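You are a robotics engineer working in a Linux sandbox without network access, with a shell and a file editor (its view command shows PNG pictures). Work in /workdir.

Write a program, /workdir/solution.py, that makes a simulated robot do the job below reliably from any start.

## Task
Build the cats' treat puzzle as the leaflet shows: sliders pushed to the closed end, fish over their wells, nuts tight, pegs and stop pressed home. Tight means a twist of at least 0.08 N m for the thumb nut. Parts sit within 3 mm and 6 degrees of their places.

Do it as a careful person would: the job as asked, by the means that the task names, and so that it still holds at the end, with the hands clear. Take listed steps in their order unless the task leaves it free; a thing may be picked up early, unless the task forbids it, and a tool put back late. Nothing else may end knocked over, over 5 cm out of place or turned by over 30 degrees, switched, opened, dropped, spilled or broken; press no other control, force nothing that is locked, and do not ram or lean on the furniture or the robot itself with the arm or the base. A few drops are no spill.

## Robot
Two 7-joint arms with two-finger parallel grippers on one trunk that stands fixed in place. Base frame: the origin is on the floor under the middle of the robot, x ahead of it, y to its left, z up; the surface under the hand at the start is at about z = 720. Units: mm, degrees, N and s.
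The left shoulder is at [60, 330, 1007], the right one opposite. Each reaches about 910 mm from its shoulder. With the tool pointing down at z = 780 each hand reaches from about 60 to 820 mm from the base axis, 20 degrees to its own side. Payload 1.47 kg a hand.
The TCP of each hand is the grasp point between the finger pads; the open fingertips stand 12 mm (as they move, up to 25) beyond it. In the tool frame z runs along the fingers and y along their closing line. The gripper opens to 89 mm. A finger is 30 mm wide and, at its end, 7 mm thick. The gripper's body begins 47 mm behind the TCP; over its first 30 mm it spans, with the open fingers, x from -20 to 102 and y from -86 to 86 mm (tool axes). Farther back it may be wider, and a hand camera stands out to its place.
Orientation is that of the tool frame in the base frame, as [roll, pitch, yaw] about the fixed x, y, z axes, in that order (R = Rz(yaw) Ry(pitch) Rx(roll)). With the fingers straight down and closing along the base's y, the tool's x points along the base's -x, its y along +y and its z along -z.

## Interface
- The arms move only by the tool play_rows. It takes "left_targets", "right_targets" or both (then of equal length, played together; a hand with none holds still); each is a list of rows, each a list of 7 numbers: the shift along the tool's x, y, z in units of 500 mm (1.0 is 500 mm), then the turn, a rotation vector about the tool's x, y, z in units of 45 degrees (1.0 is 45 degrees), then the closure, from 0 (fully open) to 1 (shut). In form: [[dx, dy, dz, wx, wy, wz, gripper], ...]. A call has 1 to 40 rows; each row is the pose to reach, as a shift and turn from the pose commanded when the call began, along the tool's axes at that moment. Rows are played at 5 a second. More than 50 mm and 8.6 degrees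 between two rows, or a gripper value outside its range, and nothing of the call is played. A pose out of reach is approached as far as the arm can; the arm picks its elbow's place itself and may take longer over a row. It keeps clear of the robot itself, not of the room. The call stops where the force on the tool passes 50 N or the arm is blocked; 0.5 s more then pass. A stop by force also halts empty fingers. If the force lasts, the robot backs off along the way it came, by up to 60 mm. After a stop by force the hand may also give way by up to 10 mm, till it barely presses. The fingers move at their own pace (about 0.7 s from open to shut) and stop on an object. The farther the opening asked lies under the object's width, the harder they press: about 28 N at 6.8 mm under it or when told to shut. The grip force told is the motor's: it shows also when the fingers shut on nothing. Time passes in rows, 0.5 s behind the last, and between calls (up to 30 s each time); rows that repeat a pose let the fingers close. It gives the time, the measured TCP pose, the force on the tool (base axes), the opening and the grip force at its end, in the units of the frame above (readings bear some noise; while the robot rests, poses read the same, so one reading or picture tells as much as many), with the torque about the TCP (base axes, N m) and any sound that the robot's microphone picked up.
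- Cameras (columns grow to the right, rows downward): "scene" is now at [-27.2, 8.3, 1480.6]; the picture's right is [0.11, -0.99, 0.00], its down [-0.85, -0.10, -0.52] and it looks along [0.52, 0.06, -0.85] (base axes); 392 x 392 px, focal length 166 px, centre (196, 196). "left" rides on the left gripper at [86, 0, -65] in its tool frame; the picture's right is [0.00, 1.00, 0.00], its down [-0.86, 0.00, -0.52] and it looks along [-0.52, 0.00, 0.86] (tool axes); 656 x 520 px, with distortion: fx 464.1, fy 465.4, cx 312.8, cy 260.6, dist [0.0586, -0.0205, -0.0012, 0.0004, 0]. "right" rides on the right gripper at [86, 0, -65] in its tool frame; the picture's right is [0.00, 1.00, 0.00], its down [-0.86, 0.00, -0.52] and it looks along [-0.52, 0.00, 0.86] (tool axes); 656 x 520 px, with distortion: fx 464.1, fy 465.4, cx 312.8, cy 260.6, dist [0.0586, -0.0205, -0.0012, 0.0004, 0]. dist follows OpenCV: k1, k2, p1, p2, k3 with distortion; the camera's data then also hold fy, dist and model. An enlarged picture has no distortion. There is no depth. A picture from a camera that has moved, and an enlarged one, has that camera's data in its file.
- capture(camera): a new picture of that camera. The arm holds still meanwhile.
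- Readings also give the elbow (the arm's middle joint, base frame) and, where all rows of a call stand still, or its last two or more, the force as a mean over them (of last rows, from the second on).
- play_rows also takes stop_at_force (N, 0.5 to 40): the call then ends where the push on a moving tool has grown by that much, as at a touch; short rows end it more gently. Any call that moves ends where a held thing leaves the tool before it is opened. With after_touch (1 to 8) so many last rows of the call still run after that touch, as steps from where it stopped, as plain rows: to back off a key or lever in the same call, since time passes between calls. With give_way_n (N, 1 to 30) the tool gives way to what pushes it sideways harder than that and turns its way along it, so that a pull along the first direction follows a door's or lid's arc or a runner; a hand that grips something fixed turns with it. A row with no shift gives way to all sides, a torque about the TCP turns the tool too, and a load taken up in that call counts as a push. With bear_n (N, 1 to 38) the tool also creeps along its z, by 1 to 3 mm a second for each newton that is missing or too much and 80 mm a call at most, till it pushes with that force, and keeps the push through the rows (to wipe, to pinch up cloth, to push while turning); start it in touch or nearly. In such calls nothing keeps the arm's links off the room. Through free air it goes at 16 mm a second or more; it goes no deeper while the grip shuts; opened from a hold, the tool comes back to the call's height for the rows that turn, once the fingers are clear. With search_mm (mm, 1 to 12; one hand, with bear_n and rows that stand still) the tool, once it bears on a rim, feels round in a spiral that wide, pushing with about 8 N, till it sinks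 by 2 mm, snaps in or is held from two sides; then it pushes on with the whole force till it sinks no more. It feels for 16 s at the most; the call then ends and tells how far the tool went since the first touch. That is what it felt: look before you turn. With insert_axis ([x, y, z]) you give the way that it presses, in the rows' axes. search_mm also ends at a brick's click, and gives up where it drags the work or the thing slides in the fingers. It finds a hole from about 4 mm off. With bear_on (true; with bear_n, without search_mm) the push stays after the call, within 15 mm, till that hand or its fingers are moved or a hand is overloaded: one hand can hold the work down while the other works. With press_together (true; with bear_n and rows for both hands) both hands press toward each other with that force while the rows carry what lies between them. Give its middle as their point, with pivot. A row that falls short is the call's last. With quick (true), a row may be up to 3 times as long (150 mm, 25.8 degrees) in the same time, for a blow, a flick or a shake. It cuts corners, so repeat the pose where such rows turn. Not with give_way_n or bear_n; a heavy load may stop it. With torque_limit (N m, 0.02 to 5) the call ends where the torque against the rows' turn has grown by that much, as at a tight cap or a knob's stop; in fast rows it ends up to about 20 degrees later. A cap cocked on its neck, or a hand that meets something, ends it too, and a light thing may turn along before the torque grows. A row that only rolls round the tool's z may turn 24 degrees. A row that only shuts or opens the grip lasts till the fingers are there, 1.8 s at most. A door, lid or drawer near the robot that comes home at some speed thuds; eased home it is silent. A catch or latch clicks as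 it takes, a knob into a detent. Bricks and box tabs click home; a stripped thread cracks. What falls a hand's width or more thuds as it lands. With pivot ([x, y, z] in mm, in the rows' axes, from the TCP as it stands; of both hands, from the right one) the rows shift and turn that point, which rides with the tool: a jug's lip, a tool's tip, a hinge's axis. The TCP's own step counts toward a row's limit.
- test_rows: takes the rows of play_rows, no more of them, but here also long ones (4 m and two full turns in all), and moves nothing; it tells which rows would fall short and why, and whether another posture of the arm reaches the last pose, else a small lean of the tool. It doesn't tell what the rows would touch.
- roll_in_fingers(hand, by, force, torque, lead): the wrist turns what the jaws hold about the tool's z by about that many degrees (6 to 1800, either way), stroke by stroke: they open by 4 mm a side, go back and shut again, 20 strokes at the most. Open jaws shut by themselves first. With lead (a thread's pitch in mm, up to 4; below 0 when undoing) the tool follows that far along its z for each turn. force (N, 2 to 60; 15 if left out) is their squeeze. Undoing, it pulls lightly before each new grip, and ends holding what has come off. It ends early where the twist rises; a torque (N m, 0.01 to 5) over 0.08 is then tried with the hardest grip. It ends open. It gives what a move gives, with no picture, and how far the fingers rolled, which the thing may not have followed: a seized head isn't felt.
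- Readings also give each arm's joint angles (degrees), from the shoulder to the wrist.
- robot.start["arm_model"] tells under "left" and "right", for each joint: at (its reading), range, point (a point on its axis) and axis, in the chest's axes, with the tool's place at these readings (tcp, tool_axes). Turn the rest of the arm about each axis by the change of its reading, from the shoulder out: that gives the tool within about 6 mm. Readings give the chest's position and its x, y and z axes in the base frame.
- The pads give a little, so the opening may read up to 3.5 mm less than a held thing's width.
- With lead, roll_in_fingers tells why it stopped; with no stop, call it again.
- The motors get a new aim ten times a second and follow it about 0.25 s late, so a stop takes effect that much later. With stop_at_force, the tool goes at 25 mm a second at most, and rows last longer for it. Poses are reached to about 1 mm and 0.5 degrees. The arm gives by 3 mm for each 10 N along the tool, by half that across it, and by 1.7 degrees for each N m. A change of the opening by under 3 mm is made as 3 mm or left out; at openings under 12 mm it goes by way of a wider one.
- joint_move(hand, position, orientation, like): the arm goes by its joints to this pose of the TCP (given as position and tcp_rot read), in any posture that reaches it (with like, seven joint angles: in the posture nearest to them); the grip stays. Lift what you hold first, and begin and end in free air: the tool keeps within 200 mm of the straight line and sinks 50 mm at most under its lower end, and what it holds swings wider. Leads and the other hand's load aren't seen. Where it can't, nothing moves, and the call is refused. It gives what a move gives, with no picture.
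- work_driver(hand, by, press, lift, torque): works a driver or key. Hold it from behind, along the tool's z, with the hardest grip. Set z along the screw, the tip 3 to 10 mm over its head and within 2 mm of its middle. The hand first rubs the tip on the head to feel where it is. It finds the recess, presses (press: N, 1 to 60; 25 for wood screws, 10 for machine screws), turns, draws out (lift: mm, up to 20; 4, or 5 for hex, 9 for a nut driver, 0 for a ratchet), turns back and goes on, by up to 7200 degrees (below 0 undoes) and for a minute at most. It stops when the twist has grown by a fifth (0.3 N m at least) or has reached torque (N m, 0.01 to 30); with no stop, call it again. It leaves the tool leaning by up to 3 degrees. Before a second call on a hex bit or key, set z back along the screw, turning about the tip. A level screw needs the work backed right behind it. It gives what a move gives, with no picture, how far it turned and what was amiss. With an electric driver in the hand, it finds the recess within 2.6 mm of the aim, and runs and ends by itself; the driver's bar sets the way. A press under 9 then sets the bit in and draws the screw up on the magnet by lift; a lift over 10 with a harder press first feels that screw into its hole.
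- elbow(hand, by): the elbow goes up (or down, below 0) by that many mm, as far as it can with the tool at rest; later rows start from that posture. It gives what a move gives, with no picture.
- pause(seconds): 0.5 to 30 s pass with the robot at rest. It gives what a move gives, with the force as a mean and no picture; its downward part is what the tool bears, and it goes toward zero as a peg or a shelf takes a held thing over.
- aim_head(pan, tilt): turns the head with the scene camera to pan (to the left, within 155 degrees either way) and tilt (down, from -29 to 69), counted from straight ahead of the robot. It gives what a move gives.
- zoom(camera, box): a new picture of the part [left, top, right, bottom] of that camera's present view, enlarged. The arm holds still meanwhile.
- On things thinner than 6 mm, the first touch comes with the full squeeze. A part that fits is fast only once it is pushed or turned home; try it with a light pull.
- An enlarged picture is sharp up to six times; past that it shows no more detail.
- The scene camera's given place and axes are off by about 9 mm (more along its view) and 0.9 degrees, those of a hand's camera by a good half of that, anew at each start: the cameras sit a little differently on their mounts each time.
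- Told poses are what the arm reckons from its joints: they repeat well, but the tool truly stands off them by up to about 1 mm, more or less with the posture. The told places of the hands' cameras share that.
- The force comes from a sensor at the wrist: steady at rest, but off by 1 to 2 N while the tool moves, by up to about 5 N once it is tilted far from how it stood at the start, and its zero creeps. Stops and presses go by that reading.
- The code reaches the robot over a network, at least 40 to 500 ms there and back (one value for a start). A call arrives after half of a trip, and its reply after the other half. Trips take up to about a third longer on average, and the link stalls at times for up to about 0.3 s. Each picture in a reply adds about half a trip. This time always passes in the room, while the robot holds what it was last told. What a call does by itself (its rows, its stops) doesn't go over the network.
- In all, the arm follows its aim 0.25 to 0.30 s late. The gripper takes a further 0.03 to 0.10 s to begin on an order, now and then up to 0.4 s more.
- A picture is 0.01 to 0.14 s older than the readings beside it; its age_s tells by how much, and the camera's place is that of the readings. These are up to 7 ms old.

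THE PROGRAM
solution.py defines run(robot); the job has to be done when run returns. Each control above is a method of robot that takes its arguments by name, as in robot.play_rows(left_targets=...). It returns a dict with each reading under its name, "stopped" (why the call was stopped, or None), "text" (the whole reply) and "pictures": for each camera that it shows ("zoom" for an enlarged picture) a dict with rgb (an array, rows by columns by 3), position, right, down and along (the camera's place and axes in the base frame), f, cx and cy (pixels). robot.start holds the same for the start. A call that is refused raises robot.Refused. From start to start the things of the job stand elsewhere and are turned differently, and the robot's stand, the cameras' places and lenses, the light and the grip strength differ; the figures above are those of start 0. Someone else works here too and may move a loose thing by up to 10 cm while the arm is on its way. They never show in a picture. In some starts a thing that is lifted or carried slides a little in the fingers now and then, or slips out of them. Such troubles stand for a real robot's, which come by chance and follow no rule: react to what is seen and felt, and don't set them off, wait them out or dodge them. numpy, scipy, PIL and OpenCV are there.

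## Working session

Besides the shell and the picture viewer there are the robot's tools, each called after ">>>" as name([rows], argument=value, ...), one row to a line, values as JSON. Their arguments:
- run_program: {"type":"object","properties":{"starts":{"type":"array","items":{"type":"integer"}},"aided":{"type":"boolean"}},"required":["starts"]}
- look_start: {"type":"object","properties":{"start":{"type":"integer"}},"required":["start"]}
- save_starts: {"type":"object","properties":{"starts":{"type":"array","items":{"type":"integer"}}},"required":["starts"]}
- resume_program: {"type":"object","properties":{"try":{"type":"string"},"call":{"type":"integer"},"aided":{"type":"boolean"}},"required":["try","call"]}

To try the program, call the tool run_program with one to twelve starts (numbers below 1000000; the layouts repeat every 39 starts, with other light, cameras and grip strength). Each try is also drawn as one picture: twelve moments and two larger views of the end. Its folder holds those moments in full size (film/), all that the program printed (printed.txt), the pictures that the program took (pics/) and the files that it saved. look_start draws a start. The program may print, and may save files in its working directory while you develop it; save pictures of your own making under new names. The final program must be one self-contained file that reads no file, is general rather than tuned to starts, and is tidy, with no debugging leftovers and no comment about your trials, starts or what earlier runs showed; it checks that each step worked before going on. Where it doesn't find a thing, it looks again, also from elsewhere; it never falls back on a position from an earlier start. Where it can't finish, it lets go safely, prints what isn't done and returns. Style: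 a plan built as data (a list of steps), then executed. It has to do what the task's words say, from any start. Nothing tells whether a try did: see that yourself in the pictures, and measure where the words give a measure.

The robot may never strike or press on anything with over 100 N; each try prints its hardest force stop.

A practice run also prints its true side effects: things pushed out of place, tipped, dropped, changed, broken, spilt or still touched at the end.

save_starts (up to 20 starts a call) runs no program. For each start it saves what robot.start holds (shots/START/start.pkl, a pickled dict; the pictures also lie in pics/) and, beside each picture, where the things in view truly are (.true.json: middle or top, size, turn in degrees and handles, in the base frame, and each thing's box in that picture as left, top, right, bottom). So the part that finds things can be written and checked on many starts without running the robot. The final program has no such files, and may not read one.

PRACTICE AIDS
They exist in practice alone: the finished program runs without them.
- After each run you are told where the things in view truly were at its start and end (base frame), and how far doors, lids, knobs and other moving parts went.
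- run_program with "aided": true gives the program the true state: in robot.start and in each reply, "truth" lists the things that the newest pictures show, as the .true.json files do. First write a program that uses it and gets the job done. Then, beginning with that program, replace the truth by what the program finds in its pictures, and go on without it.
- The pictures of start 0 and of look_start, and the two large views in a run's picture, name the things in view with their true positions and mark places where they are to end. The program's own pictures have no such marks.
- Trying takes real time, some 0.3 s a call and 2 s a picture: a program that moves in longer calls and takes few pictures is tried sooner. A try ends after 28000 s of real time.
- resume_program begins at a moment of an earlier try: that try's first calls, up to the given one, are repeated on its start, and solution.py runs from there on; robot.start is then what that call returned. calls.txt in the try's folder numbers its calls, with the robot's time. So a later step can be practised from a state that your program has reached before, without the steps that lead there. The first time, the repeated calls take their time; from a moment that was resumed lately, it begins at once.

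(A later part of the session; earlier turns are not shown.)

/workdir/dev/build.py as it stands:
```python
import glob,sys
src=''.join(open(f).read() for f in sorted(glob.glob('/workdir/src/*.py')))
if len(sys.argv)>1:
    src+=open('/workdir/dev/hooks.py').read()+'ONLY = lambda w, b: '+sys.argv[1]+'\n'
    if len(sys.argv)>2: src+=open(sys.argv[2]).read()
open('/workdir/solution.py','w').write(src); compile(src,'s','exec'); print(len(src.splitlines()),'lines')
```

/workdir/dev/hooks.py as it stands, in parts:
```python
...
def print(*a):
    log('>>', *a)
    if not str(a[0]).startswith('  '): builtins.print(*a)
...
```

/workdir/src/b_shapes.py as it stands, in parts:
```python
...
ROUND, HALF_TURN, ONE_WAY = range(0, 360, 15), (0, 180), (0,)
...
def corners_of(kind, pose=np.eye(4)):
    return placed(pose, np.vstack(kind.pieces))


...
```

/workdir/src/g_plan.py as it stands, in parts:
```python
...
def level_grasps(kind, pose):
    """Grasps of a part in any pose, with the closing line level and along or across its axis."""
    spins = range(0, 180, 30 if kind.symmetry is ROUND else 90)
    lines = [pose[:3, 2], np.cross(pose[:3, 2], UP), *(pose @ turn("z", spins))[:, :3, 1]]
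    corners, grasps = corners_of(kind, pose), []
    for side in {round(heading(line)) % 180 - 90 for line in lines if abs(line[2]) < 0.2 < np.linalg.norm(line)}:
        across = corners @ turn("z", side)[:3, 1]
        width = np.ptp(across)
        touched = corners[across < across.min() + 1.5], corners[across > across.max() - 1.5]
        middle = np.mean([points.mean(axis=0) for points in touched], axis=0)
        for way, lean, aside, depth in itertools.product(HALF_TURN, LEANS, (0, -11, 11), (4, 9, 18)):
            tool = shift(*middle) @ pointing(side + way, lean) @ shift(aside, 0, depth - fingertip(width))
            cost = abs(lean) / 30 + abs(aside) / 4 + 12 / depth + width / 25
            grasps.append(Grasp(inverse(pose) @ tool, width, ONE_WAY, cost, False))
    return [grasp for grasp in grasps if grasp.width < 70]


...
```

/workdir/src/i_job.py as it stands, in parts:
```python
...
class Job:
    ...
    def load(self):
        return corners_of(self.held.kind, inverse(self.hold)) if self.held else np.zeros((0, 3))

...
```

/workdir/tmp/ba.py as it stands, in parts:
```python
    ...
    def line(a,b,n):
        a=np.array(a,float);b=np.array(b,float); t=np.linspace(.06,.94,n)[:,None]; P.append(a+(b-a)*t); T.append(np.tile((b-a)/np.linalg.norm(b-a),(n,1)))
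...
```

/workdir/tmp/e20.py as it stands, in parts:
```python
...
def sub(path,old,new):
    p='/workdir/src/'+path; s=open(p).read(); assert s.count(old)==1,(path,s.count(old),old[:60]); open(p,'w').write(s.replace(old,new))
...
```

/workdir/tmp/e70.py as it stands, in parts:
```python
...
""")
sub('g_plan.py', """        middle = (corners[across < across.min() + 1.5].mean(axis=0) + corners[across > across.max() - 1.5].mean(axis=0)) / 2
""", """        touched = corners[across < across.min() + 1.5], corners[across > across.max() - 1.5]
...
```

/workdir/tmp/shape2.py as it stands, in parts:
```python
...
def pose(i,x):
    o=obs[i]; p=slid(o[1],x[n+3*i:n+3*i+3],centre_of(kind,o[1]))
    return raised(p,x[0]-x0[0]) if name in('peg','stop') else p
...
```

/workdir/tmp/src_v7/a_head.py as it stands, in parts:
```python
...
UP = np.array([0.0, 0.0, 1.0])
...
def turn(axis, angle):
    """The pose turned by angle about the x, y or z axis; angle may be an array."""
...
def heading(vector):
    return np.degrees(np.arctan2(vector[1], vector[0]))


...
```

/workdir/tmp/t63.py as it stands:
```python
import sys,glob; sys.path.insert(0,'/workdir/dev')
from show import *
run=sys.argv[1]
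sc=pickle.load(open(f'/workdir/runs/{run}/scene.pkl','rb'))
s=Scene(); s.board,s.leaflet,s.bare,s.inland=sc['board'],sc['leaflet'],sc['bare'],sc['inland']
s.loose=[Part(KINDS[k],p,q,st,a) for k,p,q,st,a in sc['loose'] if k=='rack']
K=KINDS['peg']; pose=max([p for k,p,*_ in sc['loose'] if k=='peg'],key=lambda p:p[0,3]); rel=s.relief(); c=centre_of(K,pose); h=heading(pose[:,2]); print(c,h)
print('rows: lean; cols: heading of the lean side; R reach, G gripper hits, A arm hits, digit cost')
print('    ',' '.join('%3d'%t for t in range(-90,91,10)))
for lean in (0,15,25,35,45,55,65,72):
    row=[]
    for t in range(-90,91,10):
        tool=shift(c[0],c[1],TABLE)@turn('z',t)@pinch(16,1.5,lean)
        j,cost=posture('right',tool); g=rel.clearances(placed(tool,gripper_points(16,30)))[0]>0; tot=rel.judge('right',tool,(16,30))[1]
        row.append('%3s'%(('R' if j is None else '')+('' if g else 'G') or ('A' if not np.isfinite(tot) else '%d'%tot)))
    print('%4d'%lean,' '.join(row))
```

```bash
cd /workdir && cat src/e_arm.py src/f_hand.py
```

```text
# ---------------------------------------------------------------- a model of the arms

SIDES = {"left": 1, "right": -1}
UPPER_ARM = np.array([52.5, 0.0, 293.0])
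FOREARM = np.array([-77.5, 0.0, 342.5])
WRIST_TO_TCP = np.array([-76.0, 0.0, 247.0])
JOINT_LOW = np.array([-175, -116, -175, -3, -175, -95, -175.0])
JOINT_HIGH = np.array([175, 118, 175, 181, 175, 178, 175.0])
LAST_JOINT = np.arange(-172.0, 173.0, 2.0)
UNDO_LAST_JOINT = turn("z", -LAST_JOINT - 180)[:, :3, :3]
FULL_OPENING = 89.0
EASY_REACH = 638.0


def shoulder(side):
    return np.array([60.0, 330.0 * SIDES[side], 1007.0])


def joint_signs(side):
    """The left arm counts every other joint the other way round."""
    return np.array([-SIDES[side], 1] * 4)[:7]


def links(side, joints):
    """The frames of the elbow, the wrist and the tool."""
    q = joints * joint_signs(side)
    elbow = shift(*shoulder(side)) @ turn("z", q[0]) @ turn("y", q[1]) @ turn("z", q[2]) @ shift(*UPPER_ARM)
    wrist = elbow @ turn("y", q[3]) @ shift(*FOREARM) @ turn("z", q[4]) @ turn("y", q[5])
    return elbow, wrist, wrist @ shift(*WRIST_TO_TCP) @ turn("z", q[6] + 180)


def posture(side, tool):
    """The easiest joint angles that reach a pose and how awkward they are, or (None, inf)."""
    hand = tool[:3, :3] @ UNDO_LAST_JOINT
    back = shoulder(side) - tool[:3, 3] + hand @ WRIST_TO_TCP
    upper, fore = np.linalg.norm(UPPER_ARM), np.linalg.norm(FOREARM)
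    stretch = ((back ** 2).sum(axis=1) - upper ** 2 - fore ** 2) / (2 * upper * fore)
    near = stretch < 0.985
    if not near.any():
        return None, np.inf
    hand, back, stretch, q7 = hand[near], back[near], stretch[near], LAST_JOINT[near]
    q4 = np.degrees(np.arccos(np.maximum(stretch, -1)) + np.arctan2(*UPPER_ARM[::2]) - np.arctan2(*FOREARM[::2]))
    unbend = turn("y", -q4)[:, :3, :3]
    in_forearm, in_hand = -(unbend @ UPPER_ARM + FOREARM), np.einsum("nji,nj->ni", hand, back)
    sine = -in_hand[:, 1] / in_forearm[:, 0]
    q5 = np.degrees(np.arcsin(np.clip(sine, -1, 1)))
    q6 = wrap(np.degrees(np.arctan2(in_forearm[:, 0] * np.cos(np.radians(q5)), in_forearm[:, 2])
                         - np.arctan2(in_hand[:, 0], in_hand[:, 2])))
    arm = hand @ (turn("y", -q6) @ turn("z", -q5))[:, :3, :3] @ unbend
    way = np.where(arm[:, 2, 0] > 0, -1, 1)
    q1 = np.degrees(np.arctan2(way * arm[:, 1, 2], way * arm[:, 0, 2]))
    q2 = way * np.degrees(np.arccos(np.clip(arm[:, 2, 2], -1, 1)))
    q3 = np.degrees(np.arctan2(way * arm[:, 2, 1], -way * arm[:, 2, 0]))
    joints = np.c_[q1, q2, q3, q4, q5, q6, q7]
    room = np.minimum(joints - JOINT_LOW, JOINT_HIGH - joints).min(axis=1)
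    cost = ((q5 / 45) ** 2 + (q3 / 60) ** 2 + (np.maximum(0, 45 - room) / 16) ** 2
            + (np.maximum(0, stretch - 0.85) / 0.07) ** 2)
    cost[(abs(sine) > 0.97) | (room < 8) | (arm[:, 2] @ UPPER_ARM < -40)] = np.inf
    best = cost.argmin()
    return (joints[best] * joint_signs(side), cost[best]) if np.isfinite(cost[best]) else (None, np.inf)


def drawn_in(side, joints, tool):
    """A pose that lies off that of some joints, shifted toward the shoulder if the arm would be stretched."""
    _, wrist, tip = (frame[:3, 3] - shoulder(side) for frame in links(side, joints))
    reach = max(EASY_REACH, np.linalg.norm(wrist))
    wrist = wrist + tool[:3, 3] - shoulder(side) - tip
    share = np.sqrt(max(0.0, reach ** 2 - wrist[2] ** 2)) / np.linalg.norm(wrist[:2])
    return shift(*min(0.0, share - 1) * wrist[:2]) @ tool


def skin(xs, ys, zs, spacing=12.0):
    """Points on the faces of a box."""
    points = block(*[np.linspace(low, high, 2 + int(abs(high - low) / spacing)) for low, high in (xs, ys, zs)])
    return points[((points == points.min(axis=0)) | (points == points.max(axis=0))).any(axis=1)]


HOUSING = np.vstack([skin((-25, 25), (-53, 53), (-75, -42)), skin((-38, 38), (-53, 53), (-150, -70), 18),
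                     skin((-61, -30), (-18, 18), (-113, -69)), skin((40, 108), (-21, 21), (-103, -53))])
BALL = np.array([point / np.linalg.norm(point) for point in skin((-1, 1), (-1, 1), (-1, 1), 0.9)])


@functools.lru_cache(maxsize=None)
def gripper_points(*openings):
    """Points on the gripper in the tool's frame, with the fingers at each of these openings."""
    points = [HOUSING]
    for opening in openings:
        half, tip, knuckle = opening / 2, fingertip(opening), np.interp(opening, (0, FULL_OPENING), (60, 88))
        finger = np.vstack([skin((-PAD_HALF, PAD_HALF), (half, half + 7), (tip - 38, tip), 8),
                            skin((-10, 10), (half + 7, half + 14), (tip - 45, tip - 8)),
                            skin((-14, 14), (half + 14, half + 32), (-45, -18)),
                            skin((-14, 14), (half + 32, knuckle), (-60, -31))])
        points += [finger, finger * [1, -1, 1]]
    return np.vstack(points)


def arm_points(side, joints):
    """Points on the wrist and the forearm."""
    elbow, wrist, _ = links(side, joints)
    centres = np.vstack([placed(wrist, [(0, -40, 0), (0, 40, 0), (-76, 0, 0), (-76, 0, 40), (-76, 0, 80)]),
                         np.linspace(wrist[:3, 3], elbow[:3, 3], 8)])
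    return (centres[:, None] + 52 * BALL).reshape(-1, 3)


class Relief:
    """How high things stand over each spot of the table, widened by several margins."""

    CELL, CORNER, SHAPE = 2.0, np.array([0.0, -900.0]), (900, 650)
    MARGINS = (0, 4, 8, 14, 26)

    def __init__(self, bodies, ground=()):
        """Each piece of ground takes the place of those before it, so that it can be a hollow."""
        layers = np.full((2, *self.SHAPE), TABLE, np.float32)
        for layer, pieces in zip(layers, (ground, sorted(bodies, key=lambda corners: corners[:, 2].max()))):
            for corners in pieces:
                hull = cv2.convexHull(np.round((corners[:, :2] - self.CORNER) / self.CELL * 16).astype(np.int32))
                cv2.fillConvexPoly(layer, hull, float(corners[:, 2].max()), shift=4)
        heights = layers.max(axis=0)
        self.maps = [cv2.dilate(heights, cv2.getStructuringElement(cv2.MORPH_ELLIPSE, (margin + 1,) * 2))
                     for margin in self.MARGINS]

    def clearances(self, points):
        """For each margin, how far the points stand above everything."""
        cells = np.round((points[:, :2] - self.CORNER) / self.CELL).astype(int)
        columns, rows = np.clip(cells, 0, np.array(self.SHAPE[::-1]) - 1).T
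        return np.array([(points[:, 2] - heights[rows, columns]).min() for heights in self.maps])

    def judge(self, side, tool, openings):
        """The posture for a pose and its cost, which is infinite out of reach or in collision."""
        free = self.clearances(placed(tool, gripper_points(*openings))) > 0
        joints, cost = posture(side, tool) if free[0] else (None, np.inf)
        if joints is None:
            return None, np.inf
        arm_free = self.clearances(arm_points(side, joints)) > (0, 4, 8, 12, 20)
        return joints, cost + ~free @ (0, 8, 2, 1, 0.3) + ~arm_free @ (0, 0, 4, 2, 1) + (0 if arm_free[1] else np.inf)


# ---------------------------------------------------------------- moving a hand

# How high the gripper travels over the table, how high over things, and how far a load may slide down.
CRUISE, HEADROOM, SAG = 58.0, 18.0, 10.0
# Per newton of downward push the arm gives this far upward and outward.
GIVE_UP, GIVE_OUT = 0.5, 0.15


class Hand:
    """One arm with its gripper and its camera. pose is where it is, aim where it was told to be."""

    def __init__(self, robot, side):
        self.robot, self.side = robot, side
        self.correction, self.gains = np.eye(4), None
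        self.read(robot.start)
        self.aim, self.asked, self.heard = self.pose, self.opening, ""
        self.free_force, self.borne = self.force, np.zeros(3)

    def read(self, reply):
        self.pose = shift(*reply[self.side + "_position"])
        self.pose[:3, :3] = Rotation.from_euler("xyz", reply[self.side + "_tcp_rot"], degrees=True).as_matrix()
        self.joints = np.array(reply[self.side + "_joint angles"])
        self.opening = reply[self.side + "_gripper_width"]
        self.force = np.array(reply[self.side + "_wrist_force"])

    def call(self, control, **arguments):
        try:
            reply = getattr(self.robot, control)(**arguments)
        except self.robot.Refused as refusal:
            raise Refused(f"{control} was refused: {refusal}") from None
        self.read(reply)
        self.heard += str(reply.get("heard", ""))
        return reply

    def look(self):
        picture = self.robot.capture(camera=self.side)["pictures"][self.side]
        return View(picture, self.correction, self.gains)

    def settle(self):
        """In free air the hand stands near its aim, so each reading tells a little about that."""
        distance, angle = gap(self.aim, self.pose)
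        share = 0.25 if distance < 2 and angle < 1 else 1.0
        self.aim = self.aim @ from_vector(share * to_vector(inverse(self.aim) @ self.pose))
        self.free_force = self.force

    def push(self):
        return self.force - self.free_force

    def rows(self, poses):
        """The rows that lead through poses; their turn may grow past half a circle."""
        closure = float(np.clip(1 - self.asked / FULL_OPENING, 0, 1))
        rows, turned_by = [], np.zeros(3)
        for pose in poses:
            offset, short_way = np.split(to_vector(inverse(self.aim) @ pose), 2)
            long_way = short_way * (1 - 360 / max(np.linalg.norm(short_way), 1e-6))
            turned_by = min(short_way, long_way, key=lambda vector: np.linalg.norm(vector - turned_by))
            rows.append([*(offset / 500).tolist(), *(turned_by / 45).tolist(), closure])
        return {self.side + "_targets": rows}

    def divide(self, corners, step):
        """The way through some poses, in steps that rows can take."""
        poses = [self.aim]
        for corner in corners:
            start, vector = poses[-1], to_vector(inverse(poses[-1]) @ corner)
            count = 1 + int(max(np.linalg.norm(vector[:3]) / step, np.linalg.norm(vector[3:]) / 7.5))
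            poses += [start @ from_vector(vector * (i + 1) / count) for i in range(count)]
        return poses[1:]

    def move(self, *corners, step=42.0, slack=12.0):
        """Go through some poses in free air."""
        poses = self.divide(corners, step)
        while poses:
            stopped = self.call("play_rows", **self.rows(poses[:40]))["stopped"]
            self.aim = poses[:40][-1]
            if stopped or gap(self.pose, self.aim)[0] > slack:
                self.aim = self.pose
                raise Trouble(f"the {self.side} hand did not arrive: {stopped or 'it fell short'}")
            self.settle()
            poses = self.divide(poses[40:], step + 5)

    def feel(self, goal, force, step=2.0):
        """Go straight and slowly toward a pose; tells whether the push grew by force on the way."""
        line = goal[:3, 3] - self.aim[:3, 3]
        poses = self.divide([goal], max(step, np.linalg.norm(line) / 39))
        stopped = self.call("play_rows", **self.rows(poses), stop_at_force=force)["stopped"]
        lacking = (goal[:3, 3] - self.pose[:3, 3]) @ line / (line @ line + 1e-9) if stopped else 0.0
        self.aim = shift(*-lacking * line) @ goal
        return bool(stopped)

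    def rise(self, height):
        """Go straight up from where the hand is; if it stood under load, that takes a second go."""
        goal = raised(self.aim, height + self.pose[2, 3] - self.aim[2, 3])
        self.move(goal, step=20.0, slack=40.0)
        if goal[2, 3] - self.pose[2, 3] > 5:
            self.move(goal, step=20.0, slack=40.0)

    def grip(self, opening):
        self.asked = opening
        self.call("play_rows", **self.rows([self.aim]))

    def search_hole(self, radius):
        """Bear down and feel round in a spiral, then ease off."""
        self.call("play_rows", **self.rows([self.aim] * 3), bear_n=9, search_mm=radius,
                  insert_axis=(-UP @ self.aim[:3, :3]).tolist())
        self.aim = raised(self.pose, -GIVE_UP * max(0.0, self.push()[2]))
        self.ease_off(self.pose)

    def ease_off(self, pose):
        """Take the load off the hand, which stays at its height over a pose."""
        level = raised(pose, self.pose[2, 3] - pose[2, 3])
        self.call("play_rows", **self.rows(self.divide([level], 6.0)))
        self.aim = level

    def press(self, force, depth):
        """Push straight down, by depth at the most, till something snaps or the push is force."""
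        start = self.aim
        outward = turn("z", heading(start[:3, 3] - shoulder(self.side)))[:2, 0]
        for _ in range(16):
            push = self.push()
            if push[2] > force or "snap" in self.heard or start[2, 3] - self.pose[2, 3] > depth:
                break
            gain = np.clip(force + 2 - push[2], 3, 6)
            sideways = 0.15 * push[:2] - (push[2] > 1.5) * GIVE_OUT * gain * outward
            upright = raised(start, self.pose[2, 3] - start[2, 3])
            aim = shift(*sideways, -GIVE_UP * gain) @ self.aim @ inverse(self.pose) @ upright
            stopped = self.call("play_rows", **self.rows([aim]))["stopped"]
            self.aim = self.pose if stopped else aim
            if stopped:
                break
        self.borne = self.push()
        self.ease_off(start)
        return "snap" in self.heard

    def nudge(self, force):
        """Press lightly; where a chamfer pushes the hand aside, go that way and press again."""
        for _ in range(3):
            self.press(force, depth=2.5)
            aside = np.linalg.norm(self.borne[:2])
            if aside < 0.5 * force:
                return
            self.move(shift(*0.7 * self.borne[:2] / aside) @ self.aim)

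    def roll(self, by, torque):
        """Screw what is between the fingers on, or off; tells whether the twist rose to torque."""
        reply = self.call("roll_in_fingers", hand=self.side, by=by, force=15, torque=torque, lead=float(np.sign(by)))
        self.aim = self.pose
        return "torque asked" in (reply["stopped"] or "")

    def way(self, goal, joints, relief, load):
        """Poses along the joints' straight way to a goal, lifted and drawn in to clear the relief."""
        shares = np.linspace(0, 1, 3 + int(abs(joints - self.joints).max() / 5))
        postures = self.joints + shares[:, None] * (joints - self.joints)
        tools = [self.aim] + [links(self.side, q)[2] for q in postures[1:-1]] + [goal]
        gripper = gripper_points(round(self.opening), round(self.asked))
        own = np.vstack([gripper, load, load + SAG * -UP @ self.aim[:3, :3]])
        least = np.array([TABLE + CRUISE - placed(tool, gripper)[:, 2].min() for tool in tools])
        bodies = [np.vstack([placed(tool, own), arm_points(self.side, q)]) for tool, q in zip(tools, postures)]
        spots = np.array([tool[:3, 3] for tool in tools])
        inward = (shoulder(self.side) - spots) * [1, 1, 0]
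        inward *= np.sin(np.pi * shares)[:, None] / np.linalg.norm(inward, axis=1, keepdims=True)
        apart = np.linalg.norm(spots[:, None, :2] - spots[:, :2], axis=2)
        options = []
        for pull in (0, 100, 200):
            needs = HEADROOM - np.array([relief.clearances(body + pull * way) for body, way in zip(bodies, inward)])
            for margin, penalty in ((-1, 0), (-2, 40), (-3, 100)):
                lifts = np.maximum(needs[:, margin], least) - 0.5 * np.maximum(0, apart - 30)
                lifts = np.maximum(0, lifts.max(axis=1))
                options.append((lifts.max() + penalty + pull / 2, pull * inward + lifts[:, None] * UP))
            if options[0][0] < 90:
                break
        offsets = min(options, key=lambda option: option[0])[1]
        return [drawn_in(self.side, q, shift(*offset) @ tool) for q, offset, tool in zip(postures, offsets, tools)]

    def swing(self, goal, joints):
        """Go by the joints, in stages that keep the tool near the straight line."""
        count = 2 + int(abs(joints - self.joints).max() / 70)
        stages, spots = np.linspace(self.joints, joints, count), np.linspace(self.aim[:3, 3], goal[:3, 3], count)
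        poses = [links(self.side, stage)[2] for stage in stages[:-1]] + [goal]
        for stage, spot, pose in list(zip(stages, spots, poses))[1:]:
            orientation = Rotation.from_matrix(pose[:3, :3]).as_euler("xyz", degrees=True)
            try:
                stopped = self.call("joint_move", hand=self.side, position=spot.tolist(),
                                    orientation=orientation.tolist(), like=stage.tolist())["stopped"]
            except Refused:
                continue
            self.aim = shift(*spot - pose[:3, 3]) @ pose
            self.settle()
            if stopped:
                raise Trouble(f"the {self.side} hand did not arrive: {stopped}")
        if gap(self.pose, goal)[0] > 12 or gap(self.pose, goal)[1] > 10:
            raise OutOfReach(f"the {self.side} hand found no way to its goal")

    def travel(self, goal, relief, load=np.zeros((0, 3))):
        """Go to a pose over the things on the table, and arrive in an easy posture."""
        joints, _ = posture(self.side, goal)
        if joints is None:
            raise OutOfReach(f"the {self.side} hand cannot reach its goal")
        way = self.way(goal, joints, relief, load)
        if gap(self.aim, way[0])[0] > 5:
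            self.move(way[0], step=25.0, slack=30.0)
        reply = self.robot.test_rows(**self.rows(way[::-1 - len(way) // 38][::-1]))
        astray = reply.get(self.side + " hand would fall short")
        if not astray:
            self.move(*thinned(way))
            elbow = gap(links(self.side, self.joints)[0], links(self.side, joints)[0])[0]
            astray = elbow > 70 + way[-1][2, 3] - goal[2, 3] or abs(self.joints[6] - joints[6]) > 20
            way = way[-1:]
        if astray:
            height = max(pose[2, 3] for pose in way)
            if height < TABLE + 200:
                height += 30
            if height > self.pose[2, 3] + 5:
                over_here = drawn_in(self.side, self.joints, raised(self.aim, height - self.pose[2, 3]))
                self.move(over_here, step=20.0, slack=40.0)
            self.swing(drawn_in(self.side, joints, raised(goal, height - goal[2, 3])), joints)
        if gap(self.aim, goal)[0] > 3:
            self.move(goal, step=25.0)


def thinned(poses):
    """Leave out the poses that a row can pass over."""
    kept = [poses[0]]
    for pose, following in zip(poses[1:], poses[2:]):
        distance, angle = gap(kept[-1], following)
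        if distance > 40 or angle > 7.2:
            kept.append(pose)
    return kept[1:] + [poses[-1]]
```

```bash
cd /workdir && export OPENBLAS_NUM_THREADS=1; python tmp/t63.py 025_start147; grep -n "def twisted" -A14 src/*.py; ls shots | head -200 | tr '\n' ' '; python - <<'E'
import json,glob
for s in (30,225,264):
    for f in glob.glob(f'/workdir/shots/{s}/pics/*scene.true.json'):
        d=json.load(open(f))
        L=d if isinstance(d,list) else d.get('things',d)
        print(s,[(t['name'],[round(x) for x in t['centre']],t.get('turn')) for t in L if 'peg' in t['name'] or 'leaf' in t['name']])
E
```

```text
[ 843.57 -274.39  727.7 ] 157.46624429874302
rows: lean; cols: heading of the lean side; R reach, G gripper hits, A arm hits, digit cost
     -90 -80 -70 -60 -50 -40 -30 -20 -10   0  10  20  30  40  50  60  70  80  90
   0  RG  RG  RG  RG  RG  RG  RG  RG  RG  RG  RG  RG  RG  RG  RG  RG  RG  RG  RG
  15  RG  RG  RG  RG  RG  RG  RG  RG  RG  RG  RG  RG  RG  RG  RG  RG  RG  RG  RG
  25  RG  RG  RG  RG  RG   G   G   G   G   G   G   G   G   G   G  RG  RG  RG  RG
  35  RG  RG  RG  RG   G   G   G   G   G   G   G  11   G   G   G   G  RG  RG  RG
  45  RG  RG  RG  RG   G   G   G   G   G   G   G  11   3   3   1   2   R   R   R
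  55  RG  RG  RG  RG   G   G   G   G   G   G   G  11   1   2   2   2   R   R   R
  65  RG  RG  RG  RG   G   G   G   G   G   G   G   A   4   5   4   5   R   R   R
  72  RG  RG  RG  RG   G   G   G  RG   G   G   G   G   G   G   G   G  RG  RG  RG
src/d_find.py:30:def twisted(kind, pose, angle):
src/d_find.py-31-    """The pose of a part after a turn about the vertical through its middle."""
src/d_find.py-32-    return slid(pose, (0, 0, angle), centre_of(kind, pose)) if angle else pose
src/d_find.py-33-
src/d_find.py-34-
src/d_find.py-35-def from_above(views, masks, z):
src/d_find.py-36-    """For each cell of GRID on the level z: 1 where the masks show, -1 where not, 0 if unseen."""
src/d_find.py-37-    votes, seen = np.zeros((2,) + GRID.shape[:2], np.float32)
src/d_find.py-38-    for view, mask in zip(views, masks):
src/d_find.py-39-        pixels = view.project(GRID + z * UP)
src/d_find.py-40-        clear = view.inside(pixels) & (view.sample(view.fingers.view(np.uint8), pixels) < 0.5)
src/d_find.py-41-        votes += clear * (2 * view.sample(mask.view(np.uint8), pixels) - 1)
src/d_find.py-42-        seen += clear
src/d_find.py-43-    return votes / np.maximum(seen, 1)
src/d_find.py-44-
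0 1 10 11 12 13 135 14 142 15 16 17 18 19 2 20 200 201 202 203 204 205 206 207 208 209 21 210 211 212 213 214 215 216 217 218 219 22 220 221 222 223 224 225 226 227 228 229 23 230 231 232 233 234 235 236 237 238 239 24 240 241 242 243 244 245 246 247 248 249 25 250 251 252 253 254 255 256 257 258 259 26 260 261 262 263 264 265 266 267 268 269 27 270 271 272 273 274 275 276 277 28 29 3 30 31 32 33 34 35 36 37 38 4 5 6 7 8 9 30 [('green peg', [742, -214, 728], None), ('green peg', [704, -373, 728], None), ('green peg', [718, -104, 728], None), ('green peg', [674, -181, 728], None)]
225 [('green peg', [742, -214, 728], None), ('green peg', [704, -373, 728], None), ('green peg', [718, -103, 728], None), ('green peg', [674, -181, 728], None)]
264 [('green peg', [742, -214, 728], None), ('green peg', [704, -373, 728], None), ('green peg', [718, -104, 728], None), ('green peg', [674, -181, 728], None)]
```

```bash
cd /workdir && export OPENBLAS_NUM_THREADS=1; cp -r src tmp/src_v8; cd tmp && cat > e64.py <<'E'
from e20 import *
sub('g_plan.py','''    """Grasps of a part in any pose, with the closing line level and along or across its axis."""
    spins = range(0, 180, 30 if kind.symmetry is ROUND else 90)
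    lines = [pose[:3, 2], np.cross(pose[:3, 2], UP), *(pose @ turn("z", spins))[:, :3, 1]]
    corners, grasps = corners_of(kind, pose), []
    for side in {round(heading(line)) % 180 - 90 for line in lines if abs(line[2]) < 0.2 < np.linalg.norm(line)}:
        across = corners @ turn("z", side)[:3, 1]
''','''    """Grasps of a part in any pose, with the closing line level and across its axis, or about along it."""
    spins = range(0, 180, 30 if kind.symmetry is ROUND else 90)
    lines = [(line, 0) for line in (np.cross(pose[:3, 2], UP), *(pose @ turn("z", spins))[:, :3, 1])]
    lines += [(pose[:3, 2], askew) for askew in (0, -8, 8, -15, 15)]
    sides = {(round(heading(line)) % 180 - 90 + askew, abs(askew)) for line, askew in lines
             if abs(line[2]) < 0.2 < np.linalg.norm(line)}
    corners, grasps = corners_of(kind, pose), []
    for side, askew in sides:
        across = corners @ turn("z", side)[:3, 1]
''')
sub('g_plan.py','''abs(aside) / 4 + 12 / depth + width / 25''','''abs(aside) / 4 + askew / 3 + 12 / depth + width / 25''')
E
head -20 e20.py; python e64.py; cd ..; python dev/build.py True; time python tmp/t56.py 025_start147
```

```text
import sys; sys.path.insert(0,'/workdir/tmp')
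def sub(path,old,new):
    p='/workdir/src/'+path; s=open(p).read(); assert s.count(old)==1,(path,s.count(old),old[:60]); open(p,'w').write(s.replace(old,new))
def between(path,a,b,new):
    p='/workdir/src/'+path; s=open(p).read(); assert s.count(a)==1,(path,s.count(a),a); i=s.index(a); j=s.index(b,i) if b else len(s); open(p,'w').write(s[:i]+new+s[j:])
2284 lines
025_start147 missing {} off [] astray []
    sl:b0 sl:b1 sl:b0 st:r8b0 fi:b2 fi:b3 nu:b4 nu:b2 pe:b2 pe:b3 pe:t13b2 pe:b9 pe:t9b2 pe:a15b4 te:b0 ye:b2 pi:b2 li:b0 li:b0 li:b1
real	0m15.470s
user	0m14.965s
sys	0m0.283s
```

```bash
cd /workdir && cat tmp/x_survey.py; python dev/build.py False tmp/x_survey.py; tail -30 solution.py
```

```text
def _dump(j, r):
    s = j.scene
    pickle.dump(dict(board=s.board, leaflet=s.leaflet, bare=s.bare, inland=s.inland, loose=[(p.kind.name, p.pose, p.quality, p.studied, p.astray) for p in s.loose]), open('scene.pkl', 'wb'))
_wrap(Job, 'survey', _dump)
2288 lines
_ov = overlap
def overlap(*a):
    _ST['ov'] = r = _ov(*a); return r
_feel = Hand.feel
def _feel2(h, goal, *a, **k):
    before = (h.pose - h.aim)[:3, 3]; r = _feel(h, goal, *a, **k)
    log('  feel servo', before, '->', (h.pose - h.aim)[:3, 3]); return r
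Hand.feel = _feel2
def _pin(p):
    j = _ST['job']
    if 'pressed' not in _ST.get('words', ''): return ''
    near = [t for t in _ST.get('truth') or [] if ('peg' in t['name'] or 'stop' in t['name']) and np.hypot(*(np.array(t['centre']) - p)[:2]) < 32 and t['centre'][2] > 738]
    return ' '.join(f"T{t['centre']}/{t.get('tilt')}" for t in near)
_init = Job.__init__
def _job_init(self, robot):
    _ST['job'] = self; _init(self, robot)
Job.__init__ = _job_init
_make_plan, _run = make_plan, run
def make_plan(board):
    return [s for s in _make_plan(board) if ONLY(s.words, board)]
def run(robot):
    try: _run(_Proxy(robot))
    except Exception:
        log(traceback.format_exc()); builtins.print(traceback.format_exc()[-700:])
    builtins.print(f"sim {_ST['t']:.0f} real {time.time()-_T0:.0f}")
ONLY = lambda w, b: False
def _dump(j, r):
    s = j.scene
    pickle.dump(dict(board=s.board, leaflet=s.leaflet, bare=s.bare, inland=s.inland, loose=[(p.kind.name, p.pose, p.quality, p.studied, p.astray) for p in s.loose]), open('scene.pkl', 'wb'))
_wrap(Job, 'survey', _dump)
```

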